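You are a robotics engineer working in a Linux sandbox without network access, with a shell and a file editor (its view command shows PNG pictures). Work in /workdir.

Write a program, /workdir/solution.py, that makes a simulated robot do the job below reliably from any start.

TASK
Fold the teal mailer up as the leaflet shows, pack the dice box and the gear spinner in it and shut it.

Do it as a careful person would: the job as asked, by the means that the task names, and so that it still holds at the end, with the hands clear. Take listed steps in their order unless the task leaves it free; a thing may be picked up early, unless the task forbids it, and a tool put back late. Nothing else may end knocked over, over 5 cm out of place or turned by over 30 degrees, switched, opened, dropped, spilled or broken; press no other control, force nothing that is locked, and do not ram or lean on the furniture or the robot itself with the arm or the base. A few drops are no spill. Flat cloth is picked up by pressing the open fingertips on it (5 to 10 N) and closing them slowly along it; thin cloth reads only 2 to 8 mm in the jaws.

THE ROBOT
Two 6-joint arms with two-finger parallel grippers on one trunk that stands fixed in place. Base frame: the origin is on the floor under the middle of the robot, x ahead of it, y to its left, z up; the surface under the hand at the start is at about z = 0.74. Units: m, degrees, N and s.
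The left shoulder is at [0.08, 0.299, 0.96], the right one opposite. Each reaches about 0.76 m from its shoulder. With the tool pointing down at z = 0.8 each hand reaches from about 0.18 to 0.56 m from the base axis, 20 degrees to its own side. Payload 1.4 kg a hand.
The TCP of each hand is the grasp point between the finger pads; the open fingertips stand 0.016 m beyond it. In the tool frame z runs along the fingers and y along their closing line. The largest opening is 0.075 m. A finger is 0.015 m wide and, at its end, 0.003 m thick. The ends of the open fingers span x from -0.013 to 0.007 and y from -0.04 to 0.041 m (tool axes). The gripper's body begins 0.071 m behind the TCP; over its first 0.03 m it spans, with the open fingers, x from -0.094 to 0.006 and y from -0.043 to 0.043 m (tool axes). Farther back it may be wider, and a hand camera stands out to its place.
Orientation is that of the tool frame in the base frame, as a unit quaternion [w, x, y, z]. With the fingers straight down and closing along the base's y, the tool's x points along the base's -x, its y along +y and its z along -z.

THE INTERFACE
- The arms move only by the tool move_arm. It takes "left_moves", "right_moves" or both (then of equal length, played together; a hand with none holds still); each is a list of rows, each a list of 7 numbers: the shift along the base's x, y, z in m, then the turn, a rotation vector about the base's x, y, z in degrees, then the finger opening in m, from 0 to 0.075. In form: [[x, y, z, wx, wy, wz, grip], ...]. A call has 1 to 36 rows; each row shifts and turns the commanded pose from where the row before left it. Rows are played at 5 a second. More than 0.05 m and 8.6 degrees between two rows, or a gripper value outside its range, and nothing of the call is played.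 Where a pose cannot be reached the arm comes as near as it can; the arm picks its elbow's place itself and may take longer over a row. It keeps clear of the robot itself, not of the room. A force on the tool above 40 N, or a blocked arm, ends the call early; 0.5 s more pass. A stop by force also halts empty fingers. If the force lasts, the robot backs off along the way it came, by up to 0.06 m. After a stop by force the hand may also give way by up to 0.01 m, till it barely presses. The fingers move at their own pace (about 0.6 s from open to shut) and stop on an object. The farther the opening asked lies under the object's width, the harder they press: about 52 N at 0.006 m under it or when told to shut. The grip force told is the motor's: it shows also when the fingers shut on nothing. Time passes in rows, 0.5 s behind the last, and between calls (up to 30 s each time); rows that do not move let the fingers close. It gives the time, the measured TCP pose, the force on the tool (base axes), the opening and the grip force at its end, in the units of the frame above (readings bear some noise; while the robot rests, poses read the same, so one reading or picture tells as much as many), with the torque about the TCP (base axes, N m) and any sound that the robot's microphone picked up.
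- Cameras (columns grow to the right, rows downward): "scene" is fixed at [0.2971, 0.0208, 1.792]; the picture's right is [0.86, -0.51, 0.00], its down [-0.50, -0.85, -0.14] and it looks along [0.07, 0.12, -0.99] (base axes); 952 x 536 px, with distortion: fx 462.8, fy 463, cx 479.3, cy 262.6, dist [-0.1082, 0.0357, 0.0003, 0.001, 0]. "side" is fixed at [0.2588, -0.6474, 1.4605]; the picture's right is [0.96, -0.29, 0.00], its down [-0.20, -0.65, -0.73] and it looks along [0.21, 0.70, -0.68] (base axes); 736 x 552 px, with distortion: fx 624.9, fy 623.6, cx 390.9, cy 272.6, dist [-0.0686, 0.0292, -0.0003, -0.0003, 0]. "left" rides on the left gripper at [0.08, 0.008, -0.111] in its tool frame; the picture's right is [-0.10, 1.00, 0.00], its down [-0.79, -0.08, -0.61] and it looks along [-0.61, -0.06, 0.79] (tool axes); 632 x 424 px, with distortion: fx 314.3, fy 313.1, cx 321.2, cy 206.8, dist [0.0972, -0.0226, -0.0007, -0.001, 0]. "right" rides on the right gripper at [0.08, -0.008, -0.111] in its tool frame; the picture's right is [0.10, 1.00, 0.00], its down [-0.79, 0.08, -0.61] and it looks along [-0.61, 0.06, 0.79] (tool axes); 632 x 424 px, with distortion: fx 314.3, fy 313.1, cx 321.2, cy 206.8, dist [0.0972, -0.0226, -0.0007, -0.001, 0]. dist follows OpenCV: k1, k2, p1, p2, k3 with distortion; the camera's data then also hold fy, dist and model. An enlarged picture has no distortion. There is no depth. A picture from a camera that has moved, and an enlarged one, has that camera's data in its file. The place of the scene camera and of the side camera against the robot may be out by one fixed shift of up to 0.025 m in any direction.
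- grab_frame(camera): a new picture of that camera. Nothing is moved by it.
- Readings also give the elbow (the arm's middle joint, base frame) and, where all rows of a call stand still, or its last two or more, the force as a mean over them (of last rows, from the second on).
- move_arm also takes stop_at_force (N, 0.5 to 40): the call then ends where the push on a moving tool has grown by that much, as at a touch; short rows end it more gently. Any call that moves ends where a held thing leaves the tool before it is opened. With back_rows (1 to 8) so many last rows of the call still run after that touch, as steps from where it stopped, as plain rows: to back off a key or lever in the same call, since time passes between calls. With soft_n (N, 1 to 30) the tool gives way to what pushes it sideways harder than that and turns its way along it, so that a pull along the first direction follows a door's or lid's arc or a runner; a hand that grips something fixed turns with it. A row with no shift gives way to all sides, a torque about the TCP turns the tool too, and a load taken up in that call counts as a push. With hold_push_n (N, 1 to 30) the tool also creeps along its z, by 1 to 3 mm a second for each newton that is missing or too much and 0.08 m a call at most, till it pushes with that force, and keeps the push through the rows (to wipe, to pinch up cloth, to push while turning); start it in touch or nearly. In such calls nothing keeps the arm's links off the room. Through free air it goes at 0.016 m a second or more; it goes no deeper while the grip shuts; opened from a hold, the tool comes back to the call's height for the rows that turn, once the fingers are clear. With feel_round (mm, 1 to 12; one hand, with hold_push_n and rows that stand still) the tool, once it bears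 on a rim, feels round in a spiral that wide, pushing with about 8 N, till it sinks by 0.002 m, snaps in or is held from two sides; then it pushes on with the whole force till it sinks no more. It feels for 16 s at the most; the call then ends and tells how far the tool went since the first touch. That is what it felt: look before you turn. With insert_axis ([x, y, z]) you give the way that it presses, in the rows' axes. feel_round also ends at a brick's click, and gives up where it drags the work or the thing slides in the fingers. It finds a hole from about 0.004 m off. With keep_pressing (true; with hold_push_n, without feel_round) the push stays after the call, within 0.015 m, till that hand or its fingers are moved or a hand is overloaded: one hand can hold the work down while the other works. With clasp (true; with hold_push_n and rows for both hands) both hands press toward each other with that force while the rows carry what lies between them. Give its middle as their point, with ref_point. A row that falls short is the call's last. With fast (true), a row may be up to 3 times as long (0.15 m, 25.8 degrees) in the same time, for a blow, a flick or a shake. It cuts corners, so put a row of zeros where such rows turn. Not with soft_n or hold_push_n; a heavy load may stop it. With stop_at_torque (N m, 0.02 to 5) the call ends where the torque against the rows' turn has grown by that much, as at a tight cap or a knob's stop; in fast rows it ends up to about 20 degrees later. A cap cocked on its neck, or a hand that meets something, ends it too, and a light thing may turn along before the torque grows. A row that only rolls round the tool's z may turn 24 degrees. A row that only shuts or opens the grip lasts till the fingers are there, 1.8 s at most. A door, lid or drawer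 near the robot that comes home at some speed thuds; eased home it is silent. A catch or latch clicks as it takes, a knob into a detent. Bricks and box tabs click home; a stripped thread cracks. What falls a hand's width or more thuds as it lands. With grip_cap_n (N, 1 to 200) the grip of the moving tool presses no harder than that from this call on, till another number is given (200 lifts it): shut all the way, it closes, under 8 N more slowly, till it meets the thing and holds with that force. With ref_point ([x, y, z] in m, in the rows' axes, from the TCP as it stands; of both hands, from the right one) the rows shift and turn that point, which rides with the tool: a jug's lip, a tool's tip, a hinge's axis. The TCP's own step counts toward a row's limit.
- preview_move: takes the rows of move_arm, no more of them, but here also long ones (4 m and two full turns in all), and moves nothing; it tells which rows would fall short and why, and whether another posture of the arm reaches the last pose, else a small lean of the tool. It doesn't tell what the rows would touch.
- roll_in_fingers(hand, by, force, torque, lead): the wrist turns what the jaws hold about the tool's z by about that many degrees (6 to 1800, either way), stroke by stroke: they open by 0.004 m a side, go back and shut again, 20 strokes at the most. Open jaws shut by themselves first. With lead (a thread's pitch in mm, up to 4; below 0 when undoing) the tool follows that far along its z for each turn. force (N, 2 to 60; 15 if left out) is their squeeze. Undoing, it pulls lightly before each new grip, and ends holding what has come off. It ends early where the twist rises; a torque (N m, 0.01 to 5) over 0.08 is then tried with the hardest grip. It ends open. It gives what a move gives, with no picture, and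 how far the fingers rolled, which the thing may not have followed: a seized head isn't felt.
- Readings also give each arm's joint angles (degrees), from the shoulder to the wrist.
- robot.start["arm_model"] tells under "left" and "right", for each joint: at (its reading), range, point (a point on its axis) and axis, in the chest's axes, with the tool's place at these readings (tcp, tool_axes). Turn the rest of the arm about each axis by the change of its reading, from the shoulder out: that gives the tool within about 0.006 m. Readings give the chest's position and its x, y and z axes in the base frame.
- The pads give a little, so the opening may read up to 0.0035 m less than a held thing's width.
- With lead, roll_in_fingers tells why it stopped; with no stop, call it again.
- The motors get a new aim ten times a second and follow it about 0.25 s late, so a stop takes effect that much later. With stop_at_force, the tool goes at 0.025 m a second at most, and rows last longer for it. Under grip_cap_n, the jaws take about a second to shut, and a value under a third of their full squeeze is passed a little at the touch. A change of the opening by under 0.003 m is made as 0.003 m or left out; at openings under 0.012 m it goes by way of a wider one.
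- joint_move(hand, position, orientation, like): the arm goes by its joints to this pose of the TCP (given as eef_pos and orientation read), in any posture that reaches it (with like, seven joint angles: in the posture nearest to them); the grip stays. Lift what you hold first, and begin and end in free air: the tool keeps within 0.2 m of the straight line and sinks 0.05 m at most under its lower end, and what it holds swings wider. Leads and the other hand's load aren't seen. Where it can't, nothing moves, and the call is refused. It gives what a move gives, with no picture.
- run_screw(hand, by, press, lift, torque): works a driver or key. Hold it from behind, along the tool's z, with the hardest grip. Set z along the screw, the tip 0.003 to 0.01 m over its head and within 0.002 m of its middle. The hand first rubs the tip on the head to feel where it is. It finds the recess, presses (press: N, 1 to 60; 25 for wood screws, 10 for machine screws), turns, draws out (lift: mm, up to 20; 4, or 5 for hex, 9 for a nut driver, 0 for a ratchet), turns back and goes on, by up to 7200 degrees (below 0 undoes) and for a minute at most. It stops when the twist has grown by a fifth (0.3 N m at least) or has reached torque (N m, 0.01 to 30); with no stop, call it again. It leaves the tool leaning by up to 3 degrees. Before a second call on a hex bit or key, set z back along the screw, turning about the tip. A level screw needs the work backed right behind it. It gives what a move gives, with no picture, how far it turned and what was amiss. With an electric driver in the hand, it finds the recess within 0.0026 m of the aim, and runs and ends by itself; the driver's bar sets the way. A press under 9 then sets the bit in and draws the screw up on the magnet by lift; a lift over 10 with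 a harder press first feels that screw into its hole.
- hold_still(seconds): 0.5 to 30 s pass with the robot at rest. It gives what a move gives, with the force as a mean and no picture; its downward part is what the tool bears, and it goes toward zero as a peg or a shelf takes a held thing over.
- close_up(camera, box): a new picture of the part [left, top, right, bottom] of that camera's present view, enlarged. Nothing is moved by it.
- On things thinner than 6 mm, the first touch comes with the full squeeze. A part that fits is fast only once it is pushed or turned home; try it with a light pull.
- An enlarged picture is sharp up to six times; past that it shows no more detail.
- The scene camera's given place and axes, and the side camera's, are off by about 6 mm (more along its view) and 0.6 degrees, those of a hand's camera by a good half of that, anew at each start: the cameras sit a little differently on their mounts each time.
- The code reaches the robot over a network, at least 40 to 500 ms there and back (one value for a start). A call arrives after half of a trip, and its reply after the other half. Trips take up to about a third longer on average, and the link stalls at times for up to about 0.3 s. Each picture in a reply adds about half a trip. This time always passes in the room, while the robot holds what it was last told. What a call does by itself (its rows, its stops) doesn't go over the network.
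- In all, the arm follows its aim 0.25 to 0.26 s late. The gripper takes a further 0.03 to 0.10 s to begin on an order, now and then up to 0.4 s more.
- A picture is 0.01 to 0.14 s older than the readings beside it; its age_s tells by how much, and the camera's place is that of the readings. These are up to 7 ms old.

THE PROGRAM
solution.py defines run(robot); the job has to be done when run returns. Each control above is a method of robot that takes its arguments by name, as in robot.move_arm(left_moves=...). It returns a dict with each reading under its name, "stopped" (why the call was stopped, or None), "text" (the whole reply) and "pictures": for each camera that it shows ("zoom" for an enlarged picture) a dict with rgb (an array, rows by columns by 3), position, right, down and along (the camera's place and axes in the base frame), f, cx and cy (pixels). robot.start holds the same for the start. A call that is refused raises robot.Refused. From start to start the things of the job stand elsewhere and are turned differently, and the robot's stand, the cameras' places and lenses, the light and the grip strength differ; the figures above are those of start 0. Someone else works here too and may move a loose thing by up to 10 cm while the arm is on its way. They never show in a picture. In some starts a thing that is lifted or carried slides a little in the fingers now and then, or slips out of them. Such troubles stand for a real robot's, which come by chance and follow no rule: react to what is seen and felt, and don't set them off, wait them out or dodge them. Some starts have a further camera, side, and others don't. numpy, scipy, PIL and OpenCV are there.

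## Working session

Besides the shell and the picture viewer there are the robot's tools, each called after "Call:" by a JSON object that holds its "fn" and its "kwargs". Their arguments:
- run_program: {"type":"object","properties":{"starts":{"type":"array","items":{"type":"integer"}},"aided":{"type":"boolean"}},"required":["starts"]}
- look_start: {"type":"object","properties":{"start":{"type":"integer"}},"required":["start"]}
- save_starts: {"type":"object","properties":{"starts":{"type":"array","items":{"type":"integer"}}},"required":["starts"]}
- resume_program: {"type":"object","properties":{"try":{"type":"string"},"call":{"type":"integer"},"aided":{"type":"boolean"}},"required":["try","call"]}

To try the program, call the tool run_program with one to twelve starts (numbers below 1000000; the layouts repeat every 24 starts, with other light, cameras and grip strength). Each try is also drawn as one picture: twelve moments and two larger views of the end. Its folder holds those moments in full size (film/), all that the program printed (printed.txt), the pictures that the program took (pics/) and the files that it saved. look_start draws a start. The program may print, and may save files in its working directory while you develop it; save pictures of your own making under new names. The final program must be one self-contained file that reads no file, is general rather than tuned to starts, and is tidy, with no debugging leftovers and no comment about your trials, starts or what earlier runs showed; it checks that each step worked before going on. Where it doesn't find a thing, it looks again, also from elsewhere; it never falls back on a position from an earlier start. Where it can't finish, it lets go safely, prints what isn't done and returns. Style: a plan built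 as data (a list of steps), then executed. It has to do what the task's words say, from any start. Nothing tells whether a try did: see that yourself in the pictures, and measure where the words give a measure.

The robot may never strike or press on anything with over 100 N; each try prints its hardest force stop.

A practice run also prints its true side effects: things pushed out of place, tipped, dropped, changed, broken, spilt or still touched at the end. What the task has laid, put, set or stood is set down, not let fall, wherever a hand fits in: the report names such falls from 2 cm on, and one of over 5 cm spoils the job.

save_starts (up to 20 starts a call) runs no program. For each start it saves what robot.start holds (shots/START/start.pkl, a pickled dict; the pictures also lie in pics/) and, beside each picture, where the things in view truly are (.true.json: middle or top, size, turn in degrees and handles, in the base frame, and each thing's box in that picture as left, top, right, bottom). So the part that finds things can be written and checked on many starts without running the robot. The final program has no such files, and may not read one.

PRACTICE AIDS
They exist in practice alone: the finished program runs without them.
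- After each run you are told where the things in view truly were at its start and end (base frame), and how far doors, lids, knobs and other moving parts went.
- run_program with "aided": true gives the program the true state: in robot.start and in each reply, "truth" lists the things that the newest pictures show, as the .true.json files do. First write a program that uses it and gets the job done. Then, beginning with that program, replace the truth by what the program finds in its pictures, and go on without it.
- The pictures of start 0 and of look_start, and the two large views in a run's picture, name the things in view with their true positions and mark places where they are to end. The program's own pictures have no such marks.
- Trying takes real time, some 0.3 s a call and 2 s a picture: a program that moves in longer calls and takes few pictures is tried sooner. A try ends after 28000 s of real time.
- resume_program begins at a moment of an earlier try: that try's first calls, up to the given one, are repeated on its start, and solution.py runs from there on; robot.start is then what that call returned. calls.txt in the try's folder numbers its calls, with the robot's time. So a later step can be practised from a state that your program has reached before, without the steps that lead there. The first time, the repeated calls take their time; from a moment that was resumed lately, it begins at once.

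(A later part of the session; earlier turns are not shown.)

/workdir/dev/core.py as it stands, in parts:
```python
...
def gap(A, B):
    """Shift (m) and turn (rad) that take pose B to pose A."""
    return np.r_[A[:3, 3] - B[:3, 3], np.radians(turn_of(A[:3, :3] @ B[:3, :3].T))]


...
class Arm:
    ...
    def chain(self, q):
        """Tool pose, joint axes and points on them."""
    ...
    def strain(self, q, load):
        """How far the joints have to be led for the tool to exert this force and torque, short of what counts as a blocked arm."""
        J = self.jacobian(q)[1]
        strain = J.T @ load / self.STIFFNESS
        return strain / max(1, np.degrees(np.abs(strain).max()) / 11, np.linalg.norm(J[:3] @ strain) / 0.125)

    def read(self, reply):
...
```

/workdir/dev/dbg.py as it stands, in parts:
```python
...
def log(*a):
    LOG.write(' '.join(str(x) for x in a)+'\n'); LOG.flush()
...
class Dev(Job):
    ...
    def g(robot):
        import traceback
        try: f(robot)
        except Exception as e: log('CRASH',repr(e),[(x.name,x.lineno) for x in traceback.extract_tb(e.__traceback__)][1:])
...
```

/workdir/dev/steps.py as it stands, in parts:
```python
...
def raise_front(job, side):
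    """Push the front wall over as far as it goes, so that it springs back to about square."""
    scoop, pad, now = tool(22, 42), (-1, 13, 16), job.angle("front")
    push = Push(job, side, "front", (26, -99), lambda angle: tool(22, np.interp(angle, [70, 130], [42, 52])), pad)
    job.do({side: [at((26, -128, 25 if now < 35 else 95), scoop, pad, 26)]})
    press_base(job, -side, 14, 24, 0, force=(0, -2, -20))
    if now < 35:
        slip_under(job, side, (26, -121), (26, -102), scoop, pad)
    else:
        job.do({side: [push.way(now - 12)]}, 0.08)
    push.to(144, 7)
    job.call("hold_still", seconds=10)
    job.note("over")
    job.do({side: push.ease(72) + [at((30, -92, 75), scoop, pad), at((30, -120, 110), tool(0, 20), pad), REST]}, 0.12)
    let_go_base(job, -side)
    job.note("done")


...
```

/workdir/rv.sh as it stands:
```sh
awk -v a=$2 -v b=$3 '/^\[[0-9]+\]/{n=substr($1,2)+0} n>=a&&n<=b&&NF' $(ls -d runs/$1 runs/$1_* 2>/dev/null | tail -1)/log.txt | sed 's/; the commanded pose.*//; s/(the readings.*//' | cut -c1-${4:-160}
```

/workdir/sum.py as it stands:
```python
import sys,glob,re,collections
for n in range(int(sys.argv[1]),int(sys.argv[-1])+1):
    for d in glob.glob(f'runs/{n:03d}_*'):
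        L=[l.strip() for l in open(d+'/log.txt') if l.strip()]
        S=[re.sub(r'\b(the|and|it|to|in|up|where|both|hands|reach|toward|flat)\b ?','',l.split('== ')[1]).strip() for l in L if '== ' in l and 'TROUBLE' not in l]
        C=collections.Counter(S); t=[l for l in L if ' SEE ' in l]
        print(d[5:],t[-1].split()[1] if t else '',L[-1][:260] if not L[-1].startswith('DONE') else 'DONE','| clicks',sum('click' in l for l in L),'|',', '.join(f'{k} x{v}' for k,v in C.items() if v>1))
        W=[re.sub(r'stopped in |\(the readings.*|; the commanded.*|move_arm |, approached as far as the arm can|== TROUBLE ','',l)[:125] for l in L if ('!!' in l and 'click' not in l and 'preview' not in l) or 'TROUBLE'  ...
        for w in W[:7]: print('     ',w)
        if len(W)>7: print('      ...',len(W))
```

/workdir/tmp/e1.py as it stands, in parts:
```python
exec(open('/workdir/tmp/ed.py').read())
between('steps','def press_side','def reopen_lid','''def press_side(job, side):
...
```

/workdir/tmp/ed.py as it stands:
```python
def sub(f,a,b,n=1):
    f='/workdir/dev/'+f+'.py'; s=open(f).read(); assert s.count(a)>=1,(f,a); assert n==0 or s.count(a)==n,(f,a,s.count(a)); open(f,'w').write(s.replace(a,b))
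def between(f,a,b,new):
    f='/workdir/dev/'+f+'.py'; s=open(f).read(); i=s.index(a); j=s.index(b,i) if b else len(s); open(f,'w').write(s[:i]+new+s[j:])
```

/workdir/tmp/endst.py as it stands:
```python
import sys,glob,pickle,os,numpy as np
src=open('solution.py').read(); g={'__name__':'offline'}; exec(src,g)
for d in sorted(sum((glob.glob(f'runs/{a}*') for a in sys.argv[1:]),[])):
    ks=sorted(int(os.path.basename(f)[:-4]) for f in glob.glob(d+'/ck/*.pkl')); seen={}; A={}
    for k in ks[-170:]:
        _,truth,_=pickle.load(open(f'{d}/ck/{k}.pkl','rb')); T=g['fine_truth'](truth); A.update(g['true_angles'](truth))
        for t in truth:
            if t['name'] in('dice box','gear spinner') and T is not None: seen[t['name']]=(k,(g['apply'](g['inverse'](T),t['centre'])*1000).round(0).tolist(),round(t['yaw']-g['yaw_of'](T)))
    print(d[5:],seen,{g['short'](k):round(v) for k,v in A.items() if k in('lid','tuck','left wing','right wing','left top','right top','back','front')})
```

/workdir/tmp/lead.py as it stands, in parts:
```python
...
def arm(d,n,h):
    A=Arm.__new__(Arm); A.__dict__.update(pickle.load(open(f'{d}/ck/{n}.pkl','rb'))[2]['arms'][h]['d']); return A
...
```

Call:
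{"fn": "run_program", "kwargs": {"starts": [17,20,22,23,0,13], "aided": true}}

```text
start 17: the program ran to its end; ended at 1014 s after 578 calls; force stops 0; side effects: none; picture: runs/071_start17/film.png
truly, at the start (base frame, m): teal mailer middle [0.516, -0.051, 0.741], turned 23.0 degrees; dice box middle [0.625, -0.344, 0.749], turned -138.0 degrees; teal mailer inside top [0.514, -0.047, 0.743], turned 23.0 degrees; gear spinner middle [0.529, 0.267, 0.748], turned 42.0 degrees; teal mailer left inner wall middle [0.349, -0.12, 0.741], turned to -0.0 degrees (shut 90.0, open 0.0); teal mailer left wall top middle [0.379, -0.107, 0.741], turned to -0.0 degrees (shut 90.0, open 0.0); teal mailer left outer wall middle [0.41, -0.094, 0.741], turned to -0.0 degrees (shut 90.0, open 0.0); teal mailer left front ear middle [0.452, -0.164, 0.741], turned to -0.0 degrees (shut 90.0, open 0.0); teal mailer left back ear middle [0.39, -0.016, 0.741], turned to 0.0 degrees (shut 90.0, open 0.0); teal mailer front wall middle [0.547, -0.126, 0.741], turned to 0.0 degrees (shut 90.0, open 0.0); teal mailer back wall middle [0.484, 0.025, 0.741], turned to -0.0 degrees (shut 90.0, open 0.0); teal mailer left lid wing middle [0.366, 0.063, 0.741], turned to 0.0 degrees (shut 90.0, open 0.0); teal mailer lid middle [0.453, 0.099, 0.741], turned to -0.0 degrees (shut 90.0, open 0.0); teal mailer right front ear middle [0.641, -0.086, 0.741], turned to -0.0 degrees (shut 90.0, open 0.0); teal mailer right outer wall middle [0.621, -0.007, 0.741], turned to -0.0 degrees (shut 90.0, open 0.0); teal mailer right back ear middle [0.579, 0.063, 0.741], turned to 0.0 degrees (shut 90.0, open 0.0)
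truly, at the end (base frame, m): teal mailer middle [0.427, -0.01, 0.741], turned -90.0 degrees; dice box middle [0.434, -0.035, 0.752], turned 178.0 degrees; teal mailer inside top [0.431, -0.009, 0.743], turned -90.0 degrees; gear spinner middle [0.447, 0.022, 0.751], turned -13.0 degrees; teal mailer right wall top middle [0.428, -0.09, 0.802], turned to 94.8 degrees (shut 90.0, open 0.0); teal mailer left wall top middle [0.427, 0.071, 0.802], turned to 93.4 degrees (shut 90.0, open 0.0); teal mailer right front ear middle [0.399, -0.09, 0.771], turned to 89.4 degrees (shut 90.0, open 0.0); teal mailer left front ear middle [0.397, 0.07, 0.771], turned to 89.4 degrees (shut 90.0, open 0.0); teal mailer right outer wall middle [0.428, -0.093, 0.772], turned to 89.6 degrees (shut 90.0, open 0.0); teal mailer left outer wall middle [0.427, 0.074, 0.772], turned to 89.6 degrees (shut 90.0, open 0.0); teal mailer right lid wing middle [0.429, -0.078, 0.778], turned to 99.9 degrees (shut 90.0, open 0.0); teal mailer right inner wall middle [0.428, -0.086, 0.772], turned to 84.5 degrees (shut 90.0, open 0.0); teal mailer left inner wall middle [0.427, 0.067, 0.772], turned to 85.9 degrees (shut 90.0, open 0.0); teal mailer left lid wing middle [0.428, 0.058, 0.778], turned to 100.5 degrees (shut 90.0, open 0.0); teal mailer left back ear middle [0.455, 0.071, 0.77], turned to 89.5 degrees (shut 90.0, open 0.0); teal mailer right back ear middle [0.456, -0.089, 0.77], turned to 89.5 degrees (shut 90.0, open 0.0)
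truly, parts that move: teal mailer left inner wall turns from 90 (shut) to 0 (open) degrees: -0 at the start, -0 to 108.3 on the way, 85.9 at the end; teal mailer left wall top turns from 90 (shut) to 0 (open) degrees: -0 at the start, -0.4 to 98.3 on the way, 93.4 at the end; teal mailer left outer wall turns from 90 (shut) to 0 (open) degrees: -0 at the start, -0.1 to 90.5 on the way, 89.6 at the end; teal mailer left front ear turns from 90 (shut) to 0 (open) degrees: -0 at the start, -23.3 to 163.2 on the way, 89.4 at the end; teal mailer left back ear turns from 90 (shut) to 0 (open) degrees: 0 at the start, -2.6 to 170.2 on the way, 89.5 at the end; teal mailer front wall turns from 90 (shut) to 0 (open) degrees: 0 at the start, 0 to 144.8 on the way, 89.2 at the end; teal mailer back wall turns from 90 (shut) to 0 (open) degrees: -0 at the start, -0 to 136.4 on the way, 91.2 at the end; teal mailer left lid wing turns from 90 (shut) to 0 (open) degrees: 0 at the start, -1.1 to 172 on the way, 100.5 at the end

start 20: the program ran to its end; ended at 1085 s after 564 calls; force stops 0; side effects: none; picture: runs/071_start20/film.png
truly, at the start (base frame, m): teal mailer middle [0.337, -0.017, 0.741], turned -85.0 degrees; dice box middle [0.276, -0.355, 0.749], turned 45.0 degrees; teal mailer inside top [0.341, -0.016, 0.743], turned -85.0 degrees; gear spinner middle [0.428, 0.367, 0.748], turned 6.0 degrees; teal mailer right inner wall middle [0.351, -0.197, 0.741], turned to -0.0 degrees (shut 90.0, open 0.0); teal mailer right wall top middle [0.349, -0.164, 0.741], turned to -0.0 degrees (shut 90.0, open 0.0); teal mailer right outer wall middle [0.346, -0.13, 0.741], turned to -0.0 degrees (shut 90.0, open 0.0); teal mailer right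 front ear middle [0.265, -0.125, 0.741], turned to -0.0 degrees (shut 90.0, open 0.0); teal mailer right back ear middle [0.425, -0.112, 0.741], turned to 0.0 degrees (shut 90.0, open 0.0); teal mailer right lid wing middle [0.506, -0.098, 0.741], turned to 0.0 degrees (shut 90.0, open 0.0); teal mailer front wall middle [0.255, -0.023, 0.741], turned to 0.0 degrees (shut 90.0, open 0.0); teal mailer back wall middle [0.419, -0.01, 0.741], turned to -0.0 degrees (shut 90.0, open 0.0); teal mailer lid middle [0.499, -0.004, 0.741], turned to -0.0 degrees (shut 90.0, open 0.0); teal mailer left front ear middle [0.248, 0.079, 0.741], turned to -0.0 degrees (shut 90.0, open 0.0); teal mailer left outer wall middle [0.328, 0.097, 0.741], turned to -0.0 degrees (shut 90.0, open 0.0); teal mailer left back ear middle [0.409, 0.092, 0.741], turned to 0.0 degrees (shut 90.0, open 0.0)
truly, at the end (base frame, m): teal mailer middle [0.42, -0.001, 0.741], turned -89.0 degrees; dice box middle [0.428, -0.029, 0.752], turned 1.0 degrees; teal mailer inside top [0.424, -0.001, 0.743], turned -89.0 degrees; gear spinner middle [0.43, 0.022, 0.751], turned -22.0 degrees; teal mailer left wall top middle [0.419, 0.079, 0.802], turned to 93.4 degrees (shut 90.0, open 0.0); teal mailer right wall top middle [0.422, -0.081, 0.802], turned to 94.8 degrees (shut 90.0, open 0.0); teal mailer left front ear middle [0.39, 0.079, 0.771], turned to 89.4 degrees (shut 90.0, open 0.0); teal mailer left outer wall middle [0.419, 0.082, 0.772], turned to 89.6 degrees (shut 90.0, open 0.0); teal mailer left lid wing middle [0.421, 0.067, 0.778], turned to 99.7 degrees (shut 90.0, open 0.0); teal mailer left inner wall middle [0.419, 0.075, 0.772], turned to 85.9 degrees (shut 90.0, open 0.0);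 teal mailer left back ear middle [0.447, 0.08, 0.77], turned to 89.5 degrees (shut 90.0, open 0.0); teal mailer right front ear middle [0.393, -0.082, 0.771], turned to 89.5 degrees (shut 90.0, open 0.0); teal mailer right outer wall middle [0.422, -0.085, 0.772], turned to 89.6 degrees (shut 90.0, open 0.0); teal mailer right inner wall middle [0.422, -0.077, 0.772], turned to 84.5 degrees (shut 90.0, open 0.0); teal mailer right lid wing middle [0.423, -0.069, 0.778], turned to 100.3 degrees (shut 90.0, open 0.0); teal mailer right back ear middle [0.45, -0.081, 0.77], turned to 89.5 degrees (shut 90.0, open 0.0)
truly, parts that move: teal mailer right inner wall turns from 90 (shut) to 0 (open) degrees: -0 at the start, -0 to 105.4 on the way, 84.5 at the end; teal mailer right wall top turns from 90 (shut) to 0 (open) degrees: -0 at the start, -0.2 to 95.5 on the way, 94.8 at the end; teal mailer right outer wall turns from 90 (shut) to 0 (open) degrees: -0 at the start, -0.1 to 102.7 on the way, 89.6 at the end; teal mailer right front ear turns from 90 (shut) to 0 (open) degrees: -0 at the start, -13.7 to 167.5 on the way, 89.5 at the end; teal mailer right back ear turns from 90 (shut) to 0 (open) degrees: 0 at the start, -0.3 to 159.4 on the way, 89.5 at the end; teal mailer right lid wing turns from 90 (shut) to 0 (open) degrees: 0 at the start, 0 to 172 on the way, 100.3 at the end; teal mailer front wall turns from 90 (shut) to 0 (open) degrees: 0 at the start, 0 to 141.5 on the way, 89.2 at the end; teal mailer back wall turns from 90 (shut) to 0 (open) degrees: -0 at the start, -0 to 134.4 on the way, 91.2 at the end

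start 22: the program ran to its end; ended at 1024 s after 544 calls; force stops 0; side effects: none; picture: runs/071_start22/film.png
truly, at the start (base frame, m): teal mailer middle [0.38, 0.037, 0.741], turned -85.0 degrees; dice box middle [0.351, -0.26, 0.749], turned 95.0 degrees; teal mailer inside top [0.384, 0.037, 0.743], turned -85.0 degrees; gear spinner middle [0.537, 0.261, 0.748], turned 26.0 degrees; teal mailer right inner wall middle [0.397, -0.143, 0.741], turned to -0.0 degrees (shut 90.0, open 0.0); teal mailer right wall top middle [0.394, -0.11, 0.741], turned to -0.0 degrees (shut 90.0, open 0.0); teal mailer right outer wall middle [0.391, -0.076, 0.741], turned to -0.0 degrees (shut 90.0, open 0.0); teal mailer right front ear middle [0.309, -0.072, 0.741], turned to -0.0 degrees (shut 90.0, open 0.0); teal mailer right back ear middle [0.47, -0.058, 0.741], turned to 0.0 degrees (shut 90.0, open 0.0); teal mailer front wall middle [0.299, 0.03, 0.741], turned to 0.0 degrees (shut 90.0, open 0.0); teal mailer right lid wing middle [0.551, -0.042, 0.741], turned to 0.0 degrees (shut 90.0, open 0.0); teal mailer back wall middle [0.462, 0.045, 0.741], turned to -0.0 degrees (shut 90.0, open 0.0); teal mailer lid middle [0.542, 0.052, 0.741], turned to -0.0 degrees (shut 90.0, open 0.0); teal mailer left inner wall middle [0.364, 0.217, 0.741], turned to -0.0 degrees (shut 90.0, open 0.0); teal mailer left front ear middle [0.291, 0.132, 0.741], turned to -0.0 degrees (shut 90.0, open 0.0); teal mailer left outer wall middle [0.37, 0.151, 0.741], turned to -0.0 degrees (shut 90.0, open 0.0)
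truly, at the end (base frame, m): teal mailer middle [0.42, -0.014, 0.741], turned -93.0 degrees; dice box middle [0.423, -0.038, 0.752], turned -2.0 degrees; teal mailer inside top [0.424, -0.014, 0.743], turned -93.0 degrees; gear spinner middle [0.435, 0.012, 0.751], turned -23.0 degrees; teal mailer right wall top middle [0.416, -0.094, 0.802], turned to 94.8 degrees (shut 90.0, open 0.0); teal mailer left wall top middle [0.424, 0.066, 0.802], turned to 92.9 degrees (shut 90.0, open 0.0); teal mailer right front ear middle [0.387, -0.092, 0.771], turned to 89.4 degrees (shut 90.0, open 0.0); teal mailer right outer wall middle [0.416, -0.097, 0.772], turned to 89.6 degrees (shut 90.0, open 0.0); teal mailer right lid wing middle [0.418, -0.082, 0.778], turned to 99.8 degrees (shut 90.0, open 0.0); teal mailer right inner wall middle [0.416, -0.09, 0.772], turned to 84.5 degrees (shut 90.0, open 0.0); teal mailer left front ear middle [0.395, 0.068, 0.771], turned to 89.5 degrees (shut 90.0, open 0.0); teal mailer right back ear middle [0.444, -0.095, 0.77], turned to 89.5 degrees (shut 90.0, open 0.0); teal mailer left outer wall middle [0.425, 0.07, 0.772], turned to 89.6 degrees (shut 90.0, open 0.0); teal mailer left inner wall middle [0.424, 0.062, 0.772], turned to 86.4 degrees (shut 90.0, open 0.0); teal mailer left lid wing middle [0.425, 0.054, 0.778], turned to 100.3 degrees (shut 90.0, open 0.0); teal mailer left back ear middle [0.453, 0.065, 0.77], turned to 89.5 degrees (shut 90.0, open 0.0)
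truly, parts that move: teal mailer right inner wall turns from 90 (shut) to 0 (open) degrees: -0 at the start, -0 to 104.5 on the way, 84.5 at the end; teal mailer right wall top turns from 90 (shut) to 0 (open) degrees: -0 at the start, -0.4 to 94.9 on the way, 94.8 at the end; teal mailer right outer wall turns from 90 (shut) to 0 (open) degrees: -0 at the start, -0.1 to 103.2 on the way, 89.6 at the end; teal mailer right front ear turns from 90 (shut) to 0 (open) degrees: -0 at the start, -14.4 to 166.5 on the way, 89.4 at the end; teal mailer right back ear turns from 90 (shut) to 0 (open) degrees: 0 at the start, -0.7 to 163.5 on the way, 89.5 at the end; teal mailer front wall turns from 90 (shut) to 0 (open) degrees: 0 at the start, 0 to 141.8 on the way, 89.2 at the end; teal mailer right lid wing turns from 90 (shut) to 0 (open) degrees: 0 at the start, 0 to 172 on the way, 99.8 at the end; teal mailer back wall turns from 90 (shut) to 0 (open) degrees: -0 at the start, -0 to 126.4 on the way, 91.2 at the end

start 23: the program ran to its end; ended at 1074 s after 597 calls; force stops 0; side effects: none; picture: runs/071_start23/film.png
truly, at the start (base frame, m): teal mailer middle [0.541, 0.095, 0.741], turned 103.0 degrees; dice box middle [0.408, -0.22, 0.749], turned -172.0 degrees; teal mailer inside top [0.537, 0.094, 0.743], turned 103.0 degrees; gear spinner middle [0.481, 0.411, 0.748], turned -167.0 degrees; teal mailer tuck flap middle [0.308, 0.041, 0.741], turned to -0.0 degrees (shut 90.0, open 0.0); teal mailer left lid wing middle [0.404, -0.034, 0.741], turned to 0.0 degrees (shut 90.0, open 0.0); teal mailer lid middle [0.383, 0.058, 0.741], turned to -0.0 degrees (shut 90.0, open 0.0); teal mailer left back ear middle [0.486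, -0.023, 0.741], turned to 0.0 degrees (shut 90.0, open 0.0); teal mailer right lid wing middle [0.361, 0.15, 0.741], turned to 0.0 degrees (shut 90.0, open 0.0); teal mailer back wall middle [0.461, 0.076, 0.741], turned to -0.0 degrees (shut 90.0, open 0.0); teal mailer right back ear middle [0.439, 0.176, 0.741], turned to 0.0 degrees (shut 90.0, open 0.0); teal mailer left outer wall middle [0.567, -0.016, 0.741], turned to -0.0 degrees (shut 90.0, open 0.0); teal mailer left wall top middle [0.575, -0.049, 0.741], turned to -0.0 degrees (shut 90.0, open 0.0); teal mailer left inner wall middle [0.582, -0.081, 0.741], turned to -0.0 degrees (shut 90.0, open 0.0); teal mailer right outer wall middle [0.515, 0.206, 0.741], turned to -0.0 degrees (shut 90.0, open 0.0); teal mailer right inner wall middle [0.5, 0.271, 0.741], turned to -0.0 degrees (shut 90.0, open 0.0)
truly, at the end (base frame, m): teal mailer middle [0.427, -0.014, 0.741], turned -88.0 degrees; dice box middle [0.431, -0.039, 0.752], turned 180.0 degrees; teal mailer inside top [0.431, -0.014, 0.743], turned -88.0 degrees; gear spinner middle [0.434, 0.012, 0.751], turned 152.0 degrees; teal mailer right wall top middle [0.43, -0.094, 0.802], turned to 94.7 degrees (shut 90.0, open 0.0); teal mailer right front ear middle [0.4, -0.095, 0.771], turned to 89.4 degrees (shut 90.0, open 0.0); teal mailer right outer wall middle [0.43, -0.097, 0.772], turned to 89.6 degrees (shut 90.0, open 0.0); teal mailer left wall top middle [0.425, 0.066, 0.802], turned to 92.8 degrees (shut 90.0, open 0.0); teal mailer right lid wing middle [0.431, -0.082, 0.778], turned to 99.5 degrees (shut 90.0, open 0.0); teal mailer right inner wall middle [0.429, -0.09, 0.772], turned to 84.6 degrees (shut 90.0, open 0.0);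 teal mailer right back ear middle [0.458, -0.093, 0.77], turned to 89.5 degrees (shut 90.0, open 0.0); teal mailer left front ear middle [0.395, 0.065, 0.771], turned to 89.4 degrees (shut 90.0, open 0.0); teal mailer left outer wall middle [0.425, 0.07, 0.772], turned to 89.6 degrees (shut 90.0, open 0.0); teal mailer left inner wall middle [0.425, 0.063, 0.773], turned to 86.5 degrees (shut 90.0, open 0.0); teal mailer left lid wing middle [0.426, 0.054, 0.778], turned to 99.7 degrees (shut 90.0, open 0.0); teal mailer lid middle [0.427, -0.014, 0.8], turned to 91.5 degrees (shut 90.0, open 0.0)
truly, parts that move: teal mailer tuck flap turns from 90 (shut) to 0 (open) degrees: -0 at the start, -0 to 115.7 on the way, 88.1 at the end; teal mailer left lid wing turns from 90 (shut) to 0 (open) degrees: 0 at the start, 0 to 172 on the way, 99.7 at the end; teal mailer lid turns from 90 (shut) to 0 (open) degrees: -0 at the start, -43 to 91.5 on the way, 91.5 at the end; teal mailer left back ear turns from 90 (shut) to 0 (open) degrees: 0 at the start, -1.4 to 166.6 on the way, 89.5 at the end; teal mailer right lid wing turns from 90 (shut) to 0 (open) degrees: 0 at the start, -0.6 to 172 on the way, 99.5 at the end; teal mailer back wall turns from 90 (shut) to 0 (open) degrees: -0 at the start, -0 to 136 on the way, 91.2 at the end; teal mailer right back ear turns from 90 (shut) to 0 (open) degrees: 0 at the start, -2.1 to 161.1 on the way, 89.5 at the end; teal mailer left outer wall turns from 90 (shut) to 0 (open) degrees: -0 at the start, -0.1 to 90.4 on the way, 89.6 at the end

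start 0: the program ran to its end; ended at 372 s after 248 calls; force stops 0; side effects: none; picture: runs/071_start0/film.png
truly, at the start (base frame, m): teal mailer middle [0.44, 0.169, 0.741], turned -165.0 degrees; dice box middle [0.361, -0.267, 0.749], turned 139.0 degrees; teal mailer inside top [0.441, 0.165, 0.743], turned -165.0 degrees; gear spinner middle [0.288, 0.341, 0.748], turned 146.0 degrees; teal mailer front wall middle [0.419, 0.248, 0.741], turned to 0.0 degrees (shut 90.0, open 0.0); teal mailer right front ear middle [0.32, 0.221, 0.741], turned to -0.0 degrees (shut 90.0, open 0.0); teal mailer left front ear middle [0.518, 0.273, 0.741], turned to -0.0 degrees (shut 90.0, open 0.0); teal mailer right outer wall middle [0.33, 0.14, 0.741], turned to -0.0 degrees (shut 90.0, open 0.0); teal mailer right wall top middle [0.297, 0.132, 0.741], turned to -0.0 degrees (shut 90.0, open 0.0); teal mailer right lid wing middle [0.39, -0.012, 0.741], turned to 0.0 degrees (shut 90.0, open 0.0); teal mailer left outer wall middle [0.55, 0.198, 0.741], turned to -0.0 degrees (shut 90.0, open 0.0); teal mailer right inner wall middle [0.265, 0.123, 0.741], turned to -0.0 degrees (shut 90.0, open 0.0); teal mailer right back ear middle [0.361, 0.065, 0.741], turned to 0.0 degrees (shut 90.0, open 0.0); teal mailer back wall middle [0.461, 0.09, 0.741], turned to -0.0 degrees (shut 90.0, open 0.0); teal mailer left wall top middle [0.583, 0.207, 0.741], turned to -0.0 degrees (shut 90.0, open 0.0); teal mailer left inner wall middle [0.615, 0.215, 0.741], turned to -0.0 degrees (shut 90.0, open 0.0)
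truly, at the end (base frame, m): teal mailer middle [0.495, -0.052, 0.741], turned -94.0 degrees; dice box middle [0.421, -0.454, 0.749], turned 179.0 degrees; teal mailer inside top [0.499, -0.052, 0.743], turned -94.0 degrees; gear spinner middle [0.423, 0.459, 0.748], turned 75.0 degrees; teal mailer right lid wing middle [0.58, -0.152, 0.844], turned to 7.9 degrees (shut 90.0, open 0.0); teal mailer right front ear middle [0.407, -0.148, 0.746], turned to 0.2 degrees (shut 90.0, open 0.0); teal mailer right inner wall middle [0.481, -0.232, 0.742], turned to 0.0 degrees (shut 90.0, open 0.0); teal mailer right wall top middle [0.483, -0.199, 0.742], turned to 0.1 degrees (shut 90.0, open 0.0); teal mailer right outer wall middle [0.486, -0.165, 0.742], turned to 0.0 degrees (shut 90.0, open 0.0); teal mailer right back ear middle [0.55, -0.159, 0.768], turned to 0.1 degrees (shut 90.0, open 0.0); teal mailer tuck flap middle [0.62, -0.061, 0.914], turned to 0.1 degrees (shut 90.0, open 0.0); teal mailer lid middle [0.59, -0.059, 0.843], turned to 0.3 degrees (shut 90.0, open 0.0); teal mailer left inner wall middle [0.508, 0.129, 0.742], turned to -0.0 degrees (shut 90.0, open 0.0); teal mailer front wall middle [0.413, -0.046, 0.746], turned to 8.8 degrees (shut 90.0, open 0.0); teal mailer left front ear middle [0.422, 0.057, 0.746], turned to 0.1 degrees (shut 90.0, open 0.0); teal mailer left wall top middle [0.506, 0.096, 0.742], turned to 0.1 degrees (shut 90.0, open 0.0)
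truly, parts that move: teal mailer front wall turns from 90 (shut) to 0 (open) degrees: 0 at the start, 0 to 32.6 on the way, 8.8 at the end; teal mailer right front ear turns from 90 (shut) to 0 (open) degrees: -0 at the start, -0 to 0.2 on the way, 0.2 at the end; teal mailer left front ear turns from 90 (shut) to 0 (open) degrees: -0 at the start, -0 to 0.1 on the way, 0.1 at the end; teal mailer right outer wall turns from 90 (shut) to 0 (open) degrees: -0 at the start, -0 to 0.3 on the way, 0 at the end; teal mailer right wall top turns from 90 (shut) to 0 (open) degrees: -0 at the start, -0 to 0.1 on the way, 0.1 at the end; teal mailer right lid wing turns from 90 (shut) to 0 (open) degrees: 0 at the start, 0 to 37.6 on the way, 7.9 at the end; teal mailer left outer wall turns from 90 (shut) to 0 (open) degrees: -0 at the start, -0 to 0.2 on the way, 0 at the end; teal mailer right inner wall turns from 90 (shut) to 0 (open) degrees: -0 at the start, -0 to -0 on the way, 0 at the end

start 13: the program ran to its end; ended at 1129 s after 564 calls; force stops 0; side effects: none; picture: runs/071_start13/film.png
truly, at the start (base frame, m): teal mailer middle [0.421, -0.161, 0.741], turned -20.0 degrees; dice box middle [0.353, -0.409, 0.749], turned 31.0 degrees; teal mailer inside top [0.422, -0.158, 0.743], turned -20.0 degrees; gear spinner middle [0.427, 0.224, 0.748], turned 135.0 degrees; teal mailer left front ear middle [0.296, -0.201, 0.741], turned to -0.0 degrees (shut 90.0, open 0.0); teal mailer front wall middle [0.392, -0.238, 0.741], turned to 0.0 degrees (shut 90.0, open 0.0); teal mailer left outer wall middle [0.314, -0.122, 0.741], turned to -0.0 degrees (shut 90.0, open 0.0); teal mailer left wall top middle [0.282, -0.11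, 0.741], turned to -0.0 degrees (shut 90.0, open 0.0); teal mailer left inner wall middle [0.251, -0.098, 0.741], turned to -0.0 degrees (shut 90.0, open 0.0); teal mailer right front ear middle [0.489, -0.272, 0.741], turned to -0.0 degrees (shut 90.0, open 0.0); teal mailer left back ear middle [0.353, -0.05, 0.741], turned to 0.0 degrees (shut 90.0, open 0.0); teal mailer back wall middle [0.449, -0.084, 0.741], turned to -0.0 degrees (shut 90.0, open 0.0); teal mailer right outer wall middle [0.527, -0.201, 0.741], turned to -0.0 degrees (shut 90.0, open 0.0); teal mailer right wall top middle [0.559, -0.213, 0.741], turned to -0.0 degrees (shut 90.0, open 0.0); teal mailer right back ear middle [0.545, -0.121, 0.741], turned to 0.0 degrees (shut 90.0, open 0.0); teal mailer right inner wall middle [0.59, -0.224, 0.741], turned to -0.0 degrees (shut 90.0, open 0.0)
truly, at the end (base frame, m): teal mailer middle [0.431, 0.019, 0.741], turned -89.0 degrees; dice box middle [0.437, -0.006, 0.752], turned 0.0 degrees; teal mailer inside top [0.435, 0.019, 0.743], turned -89.0 degrees; gear spinner middle [0.439, 0.045, 0.751], turned 118.0 degrees; teal mailer left wall top middle [0.43, 0.099, 0.802], turned to 93.5 degrees (shut 90.0, open 0.0); teal mailer right wall top middle [0.432, -0.062, 0.802], turned to 94.7 degrees (shut 90.0, open 0.0); teal mailer left front ear middle [0.401, 0.098, 0.771], turned to 89.4 degrees (shut 90.0, open 0.0); teal mailer left outer wall middle [0.43, 0.102, 0.772], turned to 89.6 degrees (shut 90.0, open 0.0); teal mailer left lid wing middle [0.432, 0.087, 0.778], turned to 100.1 degrees (shut 90.0, open 0.0); teal mailer left inner wall middle [0.43, 0.095, 0.772], turned to 85.8 degrees (shut 90.0, open 0.0); teal mailer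 left back ear middle [0.459, 0.099, 0.77], turned to 89.5 degrees (shut 90.0, open 0.0); teal mailer right front ear middle [0.403, -0.062, 0.771], turned to 89.5 degrees (shut 90.0, open 0.0); teal mailer right outer wall middle [0.432, -0.065, 0.772], turned to 89.6 degrees (shut 90.0, open 0.0); teal mailer right inner wall middle [0.432, -0.058, 0.772], turned to 84.6 degrees (shut 90.0, open 0.0); teal mailer right lid wing middle [0.433, -0.05, 0.778], turned to 100.1 degrees (shut 90.0, open 0.0); teal mailer right back ear middle [0.461, -0.061, 0.77], turned to 89.5 degrees (shut 90.0, open 0.0)
truly, parts that move: teal mailer left front ear turns from 90 (shut) to 0 (open) degrees: -0 at the start, -17.6 to 161 on the way, 89.4 at the end; teal mailer front wall turns from 90 (shut) to 0 (open) degrees: 0 at the start, 0 to 142.7 on the way, 89.3 at the end; teal mailer left outer wall turns from 90 (shut) to 0 (open) degrees: -0 at the start, -0.1 to 90.4 on the way, 89.6 at the end; teal mailer left wall top turns from 90 (shut) to 0 (open) degrees: -0 at the start, -0.4 to 98.4 on the way, 93.5 at the end; teal mailer left inner wall turns from 90 (shut) to 0 (open) degrees: -0 at the start, -0 to 110.1 on the way, 85.8 at the end; teal mailer right front ear turns from 90 (shut) to 0 (open) degrees: -0 at the start, -17.6 to 170.3 on the way, 89.5 at the end; teal mailer left back ear turns from 90 (shut) to 0 (open) degrees: 0 at the start, -2.8 to 157.8 on the way, 89.5 at the end; teal mailer back wall turns from 90 (shut) to 0 (open) degrees: -0 at the start, -0.1 to 136.6 on the way, 91.2 at the end
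```

```bash
cd /workdir; python3 sum.py 71; python3 tmp/endst.py 071
```

```text
071_start23 1073s DONE | clicks 2 | turn mailer x7, draw mailer x2, tip right wall x2, tip left wall x2
      !! 247  right hand out of reach: row 12 (row 12: the arm would meet the other arm; short by 0.005 m and 4.0 degrees)
071_start17 1013s DONE | clicks 2 | turn mailer x7
      [89] 92s gear spinner moved 59.0 0.0 grasp 177 -20:  | d0,0,0 L(-114,301,67) F(3,-1,-1) w75
      !! 370 row 1 (right hand): the held thing left the tool
071_start22 1023s DONE | clicks 2 | fold front wall x2, tip right wall x2, tip left wall x2
      !! 173 row 6 (left hand): the arm was blocked (hand on something outside)
      [174] row 6 (left hand): the arm was blocked (hand on something outside)
      [427] 791s dice box moved 23.3 1.6 grasp 180 -30:  | d1,0,0
071_start20 1084s DONE | clicks 2 | turn mailer x3, fold front wall x2, tip right wall x2
      !! 192 row 6 (left hand): the arm was blocked (hand on something outside)
      [193] row 6 (left hand): the arm was blocked (hand on something outside)
      [434] 838s dice box moved 26.3 -12.9 grasp 191 -30:  | d0,-1,0
      [444] 846s dice box moved 27.8 -11.7 grasp 192 -30:  | d0,-1,0
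071_start13 1128s DONE | clicks 2 | turn mailer x4, draw mailer x2, tip right wall x3
      [446] 873s dice box moved 16.9 3.5 grasp 177 -30:  | d-1,0,0
071_start0 372s FAILED fold the front wall up | clicks 0 | turn mailer x5, fold front wall x3
      !! 209 row 6 (left hand): the arm was blocked (hand on something outside)
      [210] row 6 (left hand): the arm was blocked (hand on something outside)
      !! 223 row 6 (left hand): the arm was blocked (hand on something outside)
      [224] row 6 (left hand): the arm was blocked (hand on something outside)
      !! 237 row 6 (left hand): the arm was blocked (hand on something outside)
      [238] row 6 (left hand): the arm was blocked (hand on something outside)
071_start0 {'dice box': (248, [406.0, -44.0, 9.0], 273), 'gear spinner': (248, [-504.0, -109.0, 8.0], 169)} {'front': 9, 'rt': 0, 'back': 66, 'lt': 0, 'tuck': 0, 'rw': 8, 'lid': 0, 'lw': 0}
071_start13 {'dice box': (564, [25.0, 6.0, 12.0], 89), 'gear spinner': (564, [-26.0, 8.0, 11.0], 207)} {'rt': 95, 'lt': 94, 'lw': 100, 'front': 89, 'rw': 100, 'back': 91, 'lid': 92, 'tuck': 88}
071_start17 {'dice box': (578, [25.0, 7.0, 12.0], 268), 'gear spinner': (578, [-32.0, 20.0, 11.0], 77)} {'rt': 95, 'lt': 93, 'lw': 100, 'front': 89, 'rw': 100, 'back': 91, 'lid': 92, 'tuck': 88}
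071_start20 {'dice box': (564, [28.0, 7.0, 12.0], 90), 'gear spinner': (564, [-23.0, 10.0, 11.0], 67)} {'rt': 95, 'lt': 93, 'front': 89, 'rw': 100, 'back': 91, 'lid': 92, 'lw': 100, 'tuck': 88}
071_start22 {'dice box': (544, [24.0, 4.0, 12.0], 91), 'gear spinner': (544, [-27.0, 13.0, 11.0], 70)} {'rt': 95, 'lt': 93, 'lw': 100, 'front': 89, 'rw': 100, 'back': 91, 'lid': 92, 'tuck': 88}
071_start23 {'dice box': (597, [25.0, 3.0, 12.0], 268), 'gear spinner': (597, [-26.0, 7.0, 11.0], 240)} {'lt': 93, 'rt': 95, 'front': 89, 'lw': 100, 'back': 91, 'rw': 100, 'lid': 92, 'tuck': 88}
```

```bash
cd /workdir; cat > tmp/lead2.py <<'E'
exec(open('/workdir/tmp/lead.py').read().split('rows=[]')[0])
np.set_printoptions(precision=1,suppress=True,linewidth=200)
for d in sorted(glob.glob('runs/071_*')):
    txt=open(d+'/log.txt').read()
    for n in re.findall(r'\[(\d+)\] == fold the front wall up',txt):
        n=int(n)+3; B=arm(d,n-1,'left'); A=arm(d,n,'left'); qc=A.goal+A.push+A.strain(A.goal,A.load); g=gap(A.aim,A.reading)
        print(d[9:],n,'BLOCK' if f'!! {n} ' in txt else 'ok   ',f'{np.linalg.norm(g[:3])*1000:.0f}mm {np.degrees(np.linalg.norm(g[3:])):.1f}deg lag',np.degrees(qc-A.q),'goal-q',np.degrees(A.goal-A.q),'q',np.degrees(A.goal).round(),'aim',A.aim[:3,3]*1000,'off',(A.reading-A.chain(A.goal)[0])[:3,3]*1000)
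E
python3 tmp/lead2.py; ls runs/071_start0; grep -n -i "block" runs/071_start0/printed.txt | head -3
```

```text
start0 209 BLOCK 142mm 23.5deg lag [0.9 7.6 5.5 9.1 6.5 1. ] goal-q [0.3 0.1 1.5 0.4 0.6 0.3] q [ 29.  65.  61.  33.  53. -56.] aim [429.   21.8 665.9] off [ 9.3 -3.3  9.4]
start0 223 BLOCK 144mm 24.3deg lag [ 0.7  7.9  4.4 10.7  6.6  0.8] goal-q [0.1 0.4 0.4 2.1 0.6 0.1] q [ 29.  66.  58.  35.  53. -56.] aim [433.9  19.9 665.1] off [ 9.9 -6.4  9.8]
start0 237 BLOCK 141mm 23.4deg lag [0.7 8.  4.4 9.8 6.5 0.6] goal-q [ 0.   0.5  0.4  1.2  0.6 -0.1] q [ 29.  66.  59.  35.  53. -56.] aim [433.2  19.8 665.2] off [ 6.7 -5.3  9.2]
start13 199 ok    127mm 20.9deg lag [0.4 7.5 3.9 8.3 5.4 0.9] goal-q [-0.   0.6 -0.5  0.3 -1.   0.1] q [ 29.  65.  60.  35.  51. -61.] aim [434.   27.5 668.3] off [2.2 1.7 2.3]
start17 236 ok    120mm 21.3deg lag [ 0.3  6.6  3.  10.5  5.2  1. ] goal-q [-0.2  0.6 -1.3  2.  -0.9 -0. ] q [ 30.  63.  63.  32.  51. -59.] aim [431.1  12.6 680.1] off [ 2.7 -1.   1. ]
start20 192 BLOCK 146mm 24.3deg lag [0.8 7.4 5.6 9.8 6.9 0.8] goal-q [0.2 0.1 1.3 1.2 0.8 0.1] q [ 31.  63.  64.  32.  52. -58.] aim [417.6   9.2 669.1] off [10.1 -6.4 10.2]
start20 206 ok    132mm 21.8deg lag [0.4 7.1 4.6 8.9 5.8 0.6] goal-q [-0.2 -0.3  0.3  0.5 -0.4 -0.1] q [ 31.  65.  60.  34.  51. -59.] aim [424.1   7.2 668. ] off [ 1.4 -2.4 -0.1]
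start22 173 BLOCK 147mm 25.1deg lag [ 0.8  8.2  4.5 10.6  7.9  0.9] goal-q [0.2 0.7 0.1 2.1 1.  0.2] q [ 30.  63.  64.  32.  51. -57.] aim [418.8  19.4 666.3] off [ 9.4 -5.9 10.7]
start22 187 ok    133mm 22.0deg lag [0.5 7.4 4.7 8.6 6.6 0.6] goal-q [-0.1 -0.1  0.3  0.1 -0.2 -0.1] q [ 30.  63.  64.  32.  51. -57.] aim [418.6  18.4 666.2] off [ 0.9 -1.   0.4]
start23 230 ok    120mm 19.9deg lag [0.4 6.2 4.5 8.2 4.9 0.8] goal-q [-0.1 -0.2  0.4 -0.4 -1.3 -0.1] q [ 29.  64.  61.  33.  50. -62.] aim [440.3  16.2 679.3] off [ 1.  2. -2.]
calls.txt
ck
film
film.png
log.txt
pics
printed.txt
see0079.pkl
see0096.pkl
see0113.pkl
see0122.pkl
see0131.pkl
see0140.pkl
see0149.pkl
see0158.pkl
see0167.pkl
see0190.pkl
see0197.pkl
see0206.pkl
see0220.pkl
see0234.pkl
see0248.pkl
solution.py
```

```bash
cd /workdir; cat > tmp/e.py <<'E'
exec(open('tmp/ed.py').read())
sub('core','np.linalg.norm(J[:3] @ strain) / 0.125)','np.linalg.norm(J[:3] @ strain) / 0.107)')
sub('steps','force=(0, -2, -20))','force=(0, -3.5, -18))')
E
python3 tmp/e.py; for s in 17 20 22 23 13; do awk '/== fold the front wall up/{p=1} p&&/over:|SEE|144>/{print; if(/over:/)q=1; else if(q&&/SEE/)exit}' runs/071_start$s/log.txt | tail -3 | cut -c1-190 | sed 's/.*; \(1[0-9]*>[0-9]* f[0-9.]* r[0-9]*; 144\)/\1/'; done; sh rv.sh 071_start17 366 373 160; sh rv.sh 071_start20 425 447 160
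```

```text
144>141 f5.5 r51; 144>
[252] 362s over: front=145 rfe=-23 lfe=-23 | d0,-1,0 R(23,-5,44) F(1,-6,5) w26
[258] 372s SEE 477,-47,-95 ERR(2.7,0.7,0.0) front=86 lfe=-10 rfe=-10
144>140 f5.8 r52; 144>
[222] 356s over: front=142 rfe=-14 lfe=-14 | d-1,0,0 R(23,-5,47) F(1,-6,6) w26
[228] 367s SEE 482,-48,-96 front=84
144>140 f4.8 r47; 144>142 f5.3 r48; 
[202] 309s over: front=142 rfe=-14 lfe=-14 | d1,1,0 R(25,-7,42) F(-1,-7,5) w26
[208] 320s SEE 479,-51,-94 front=84
144>140 f6.0 r53; 144>
[246] 362s over: front=142 rfe=-14 lfe=-14 | d0,0,0 R(23,-4,46) F(-1,-6,6) w26
[254] 373s SEE 478,-51,-95 front=84
144>139 f6.2 r48; 144>
[215] 355s over: front=143 rfe=-18 lfe=-18 | d0,1,0 R(25,-7,44) F(1,-7,6) w26
[221] 366s SEE 480,-51,-96 front=85 lfe=-6 rfe=-6
[366] 575s rolled193: rt=85 | d1,3,0 R(63,-13,42) F(1,-2,1) w55
[367] 576s rolled213: ri=29 rt=98 | d1,3,0 R(64,-12,34) F(1,-2,4) w47
[368] 577s rolled230: rfe=94 ri=44 | d1,3,0 R(68,-11,28) F(0,-2,2) w38
[369] 578s rolled245: ri=58 | d1,3,0 R(72,-11,24) F(-2,0,3) w28
   !! 370 move_arm stopped in row 1 (right hand): the held thing left the tool
[371] 581s rolled260: rfe=90 ri=107 lbe=90 rt=70 rbe=90 | d0,4,0[(1, 0)] R(76,-10,24) F(0,0,0) w18
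[372] 583s shut: ri=105 lbe=88 rt=76 back=88 | d2,1,2[(1, 1)] R(82,-10,24) F(2,-3,4) w8 L(77,16,32) F(1,1,10) w2
   !! 373 move_arm  heard: click
[373] 586s slid: ri=99 rt=81 front=88 | d2,1,2 R(81,-11,12) F(1,0,12) w9 [[456.0, -12.0], [-461.0, 18.0]]
[426] 831s SEE 420,5,-88 lt=94(-6) li=85(+7) rt=94(-6) ri=85(+7)
[428] 831s item at -36 10:  | d0,-1,0 [[462.0, -14.0], [-37.0, 9.0]]
[431] 831s item at 439 -17:  | d0,-1,0 [[462.0, -14.0], [-37.0, 9.0]]
[431] == pack the dice box
[434] 838s dice box moved 26.3 -12.9 grasp 191 -30:  | d0,-1,0
[444] 846s dice box moved 27.8 -11.7 grasp 192 -30:  | d0,-1,0
[447] 847s dice box moved 0.7 -0.0 grasp 180 -30:  | d0,-1,0
```

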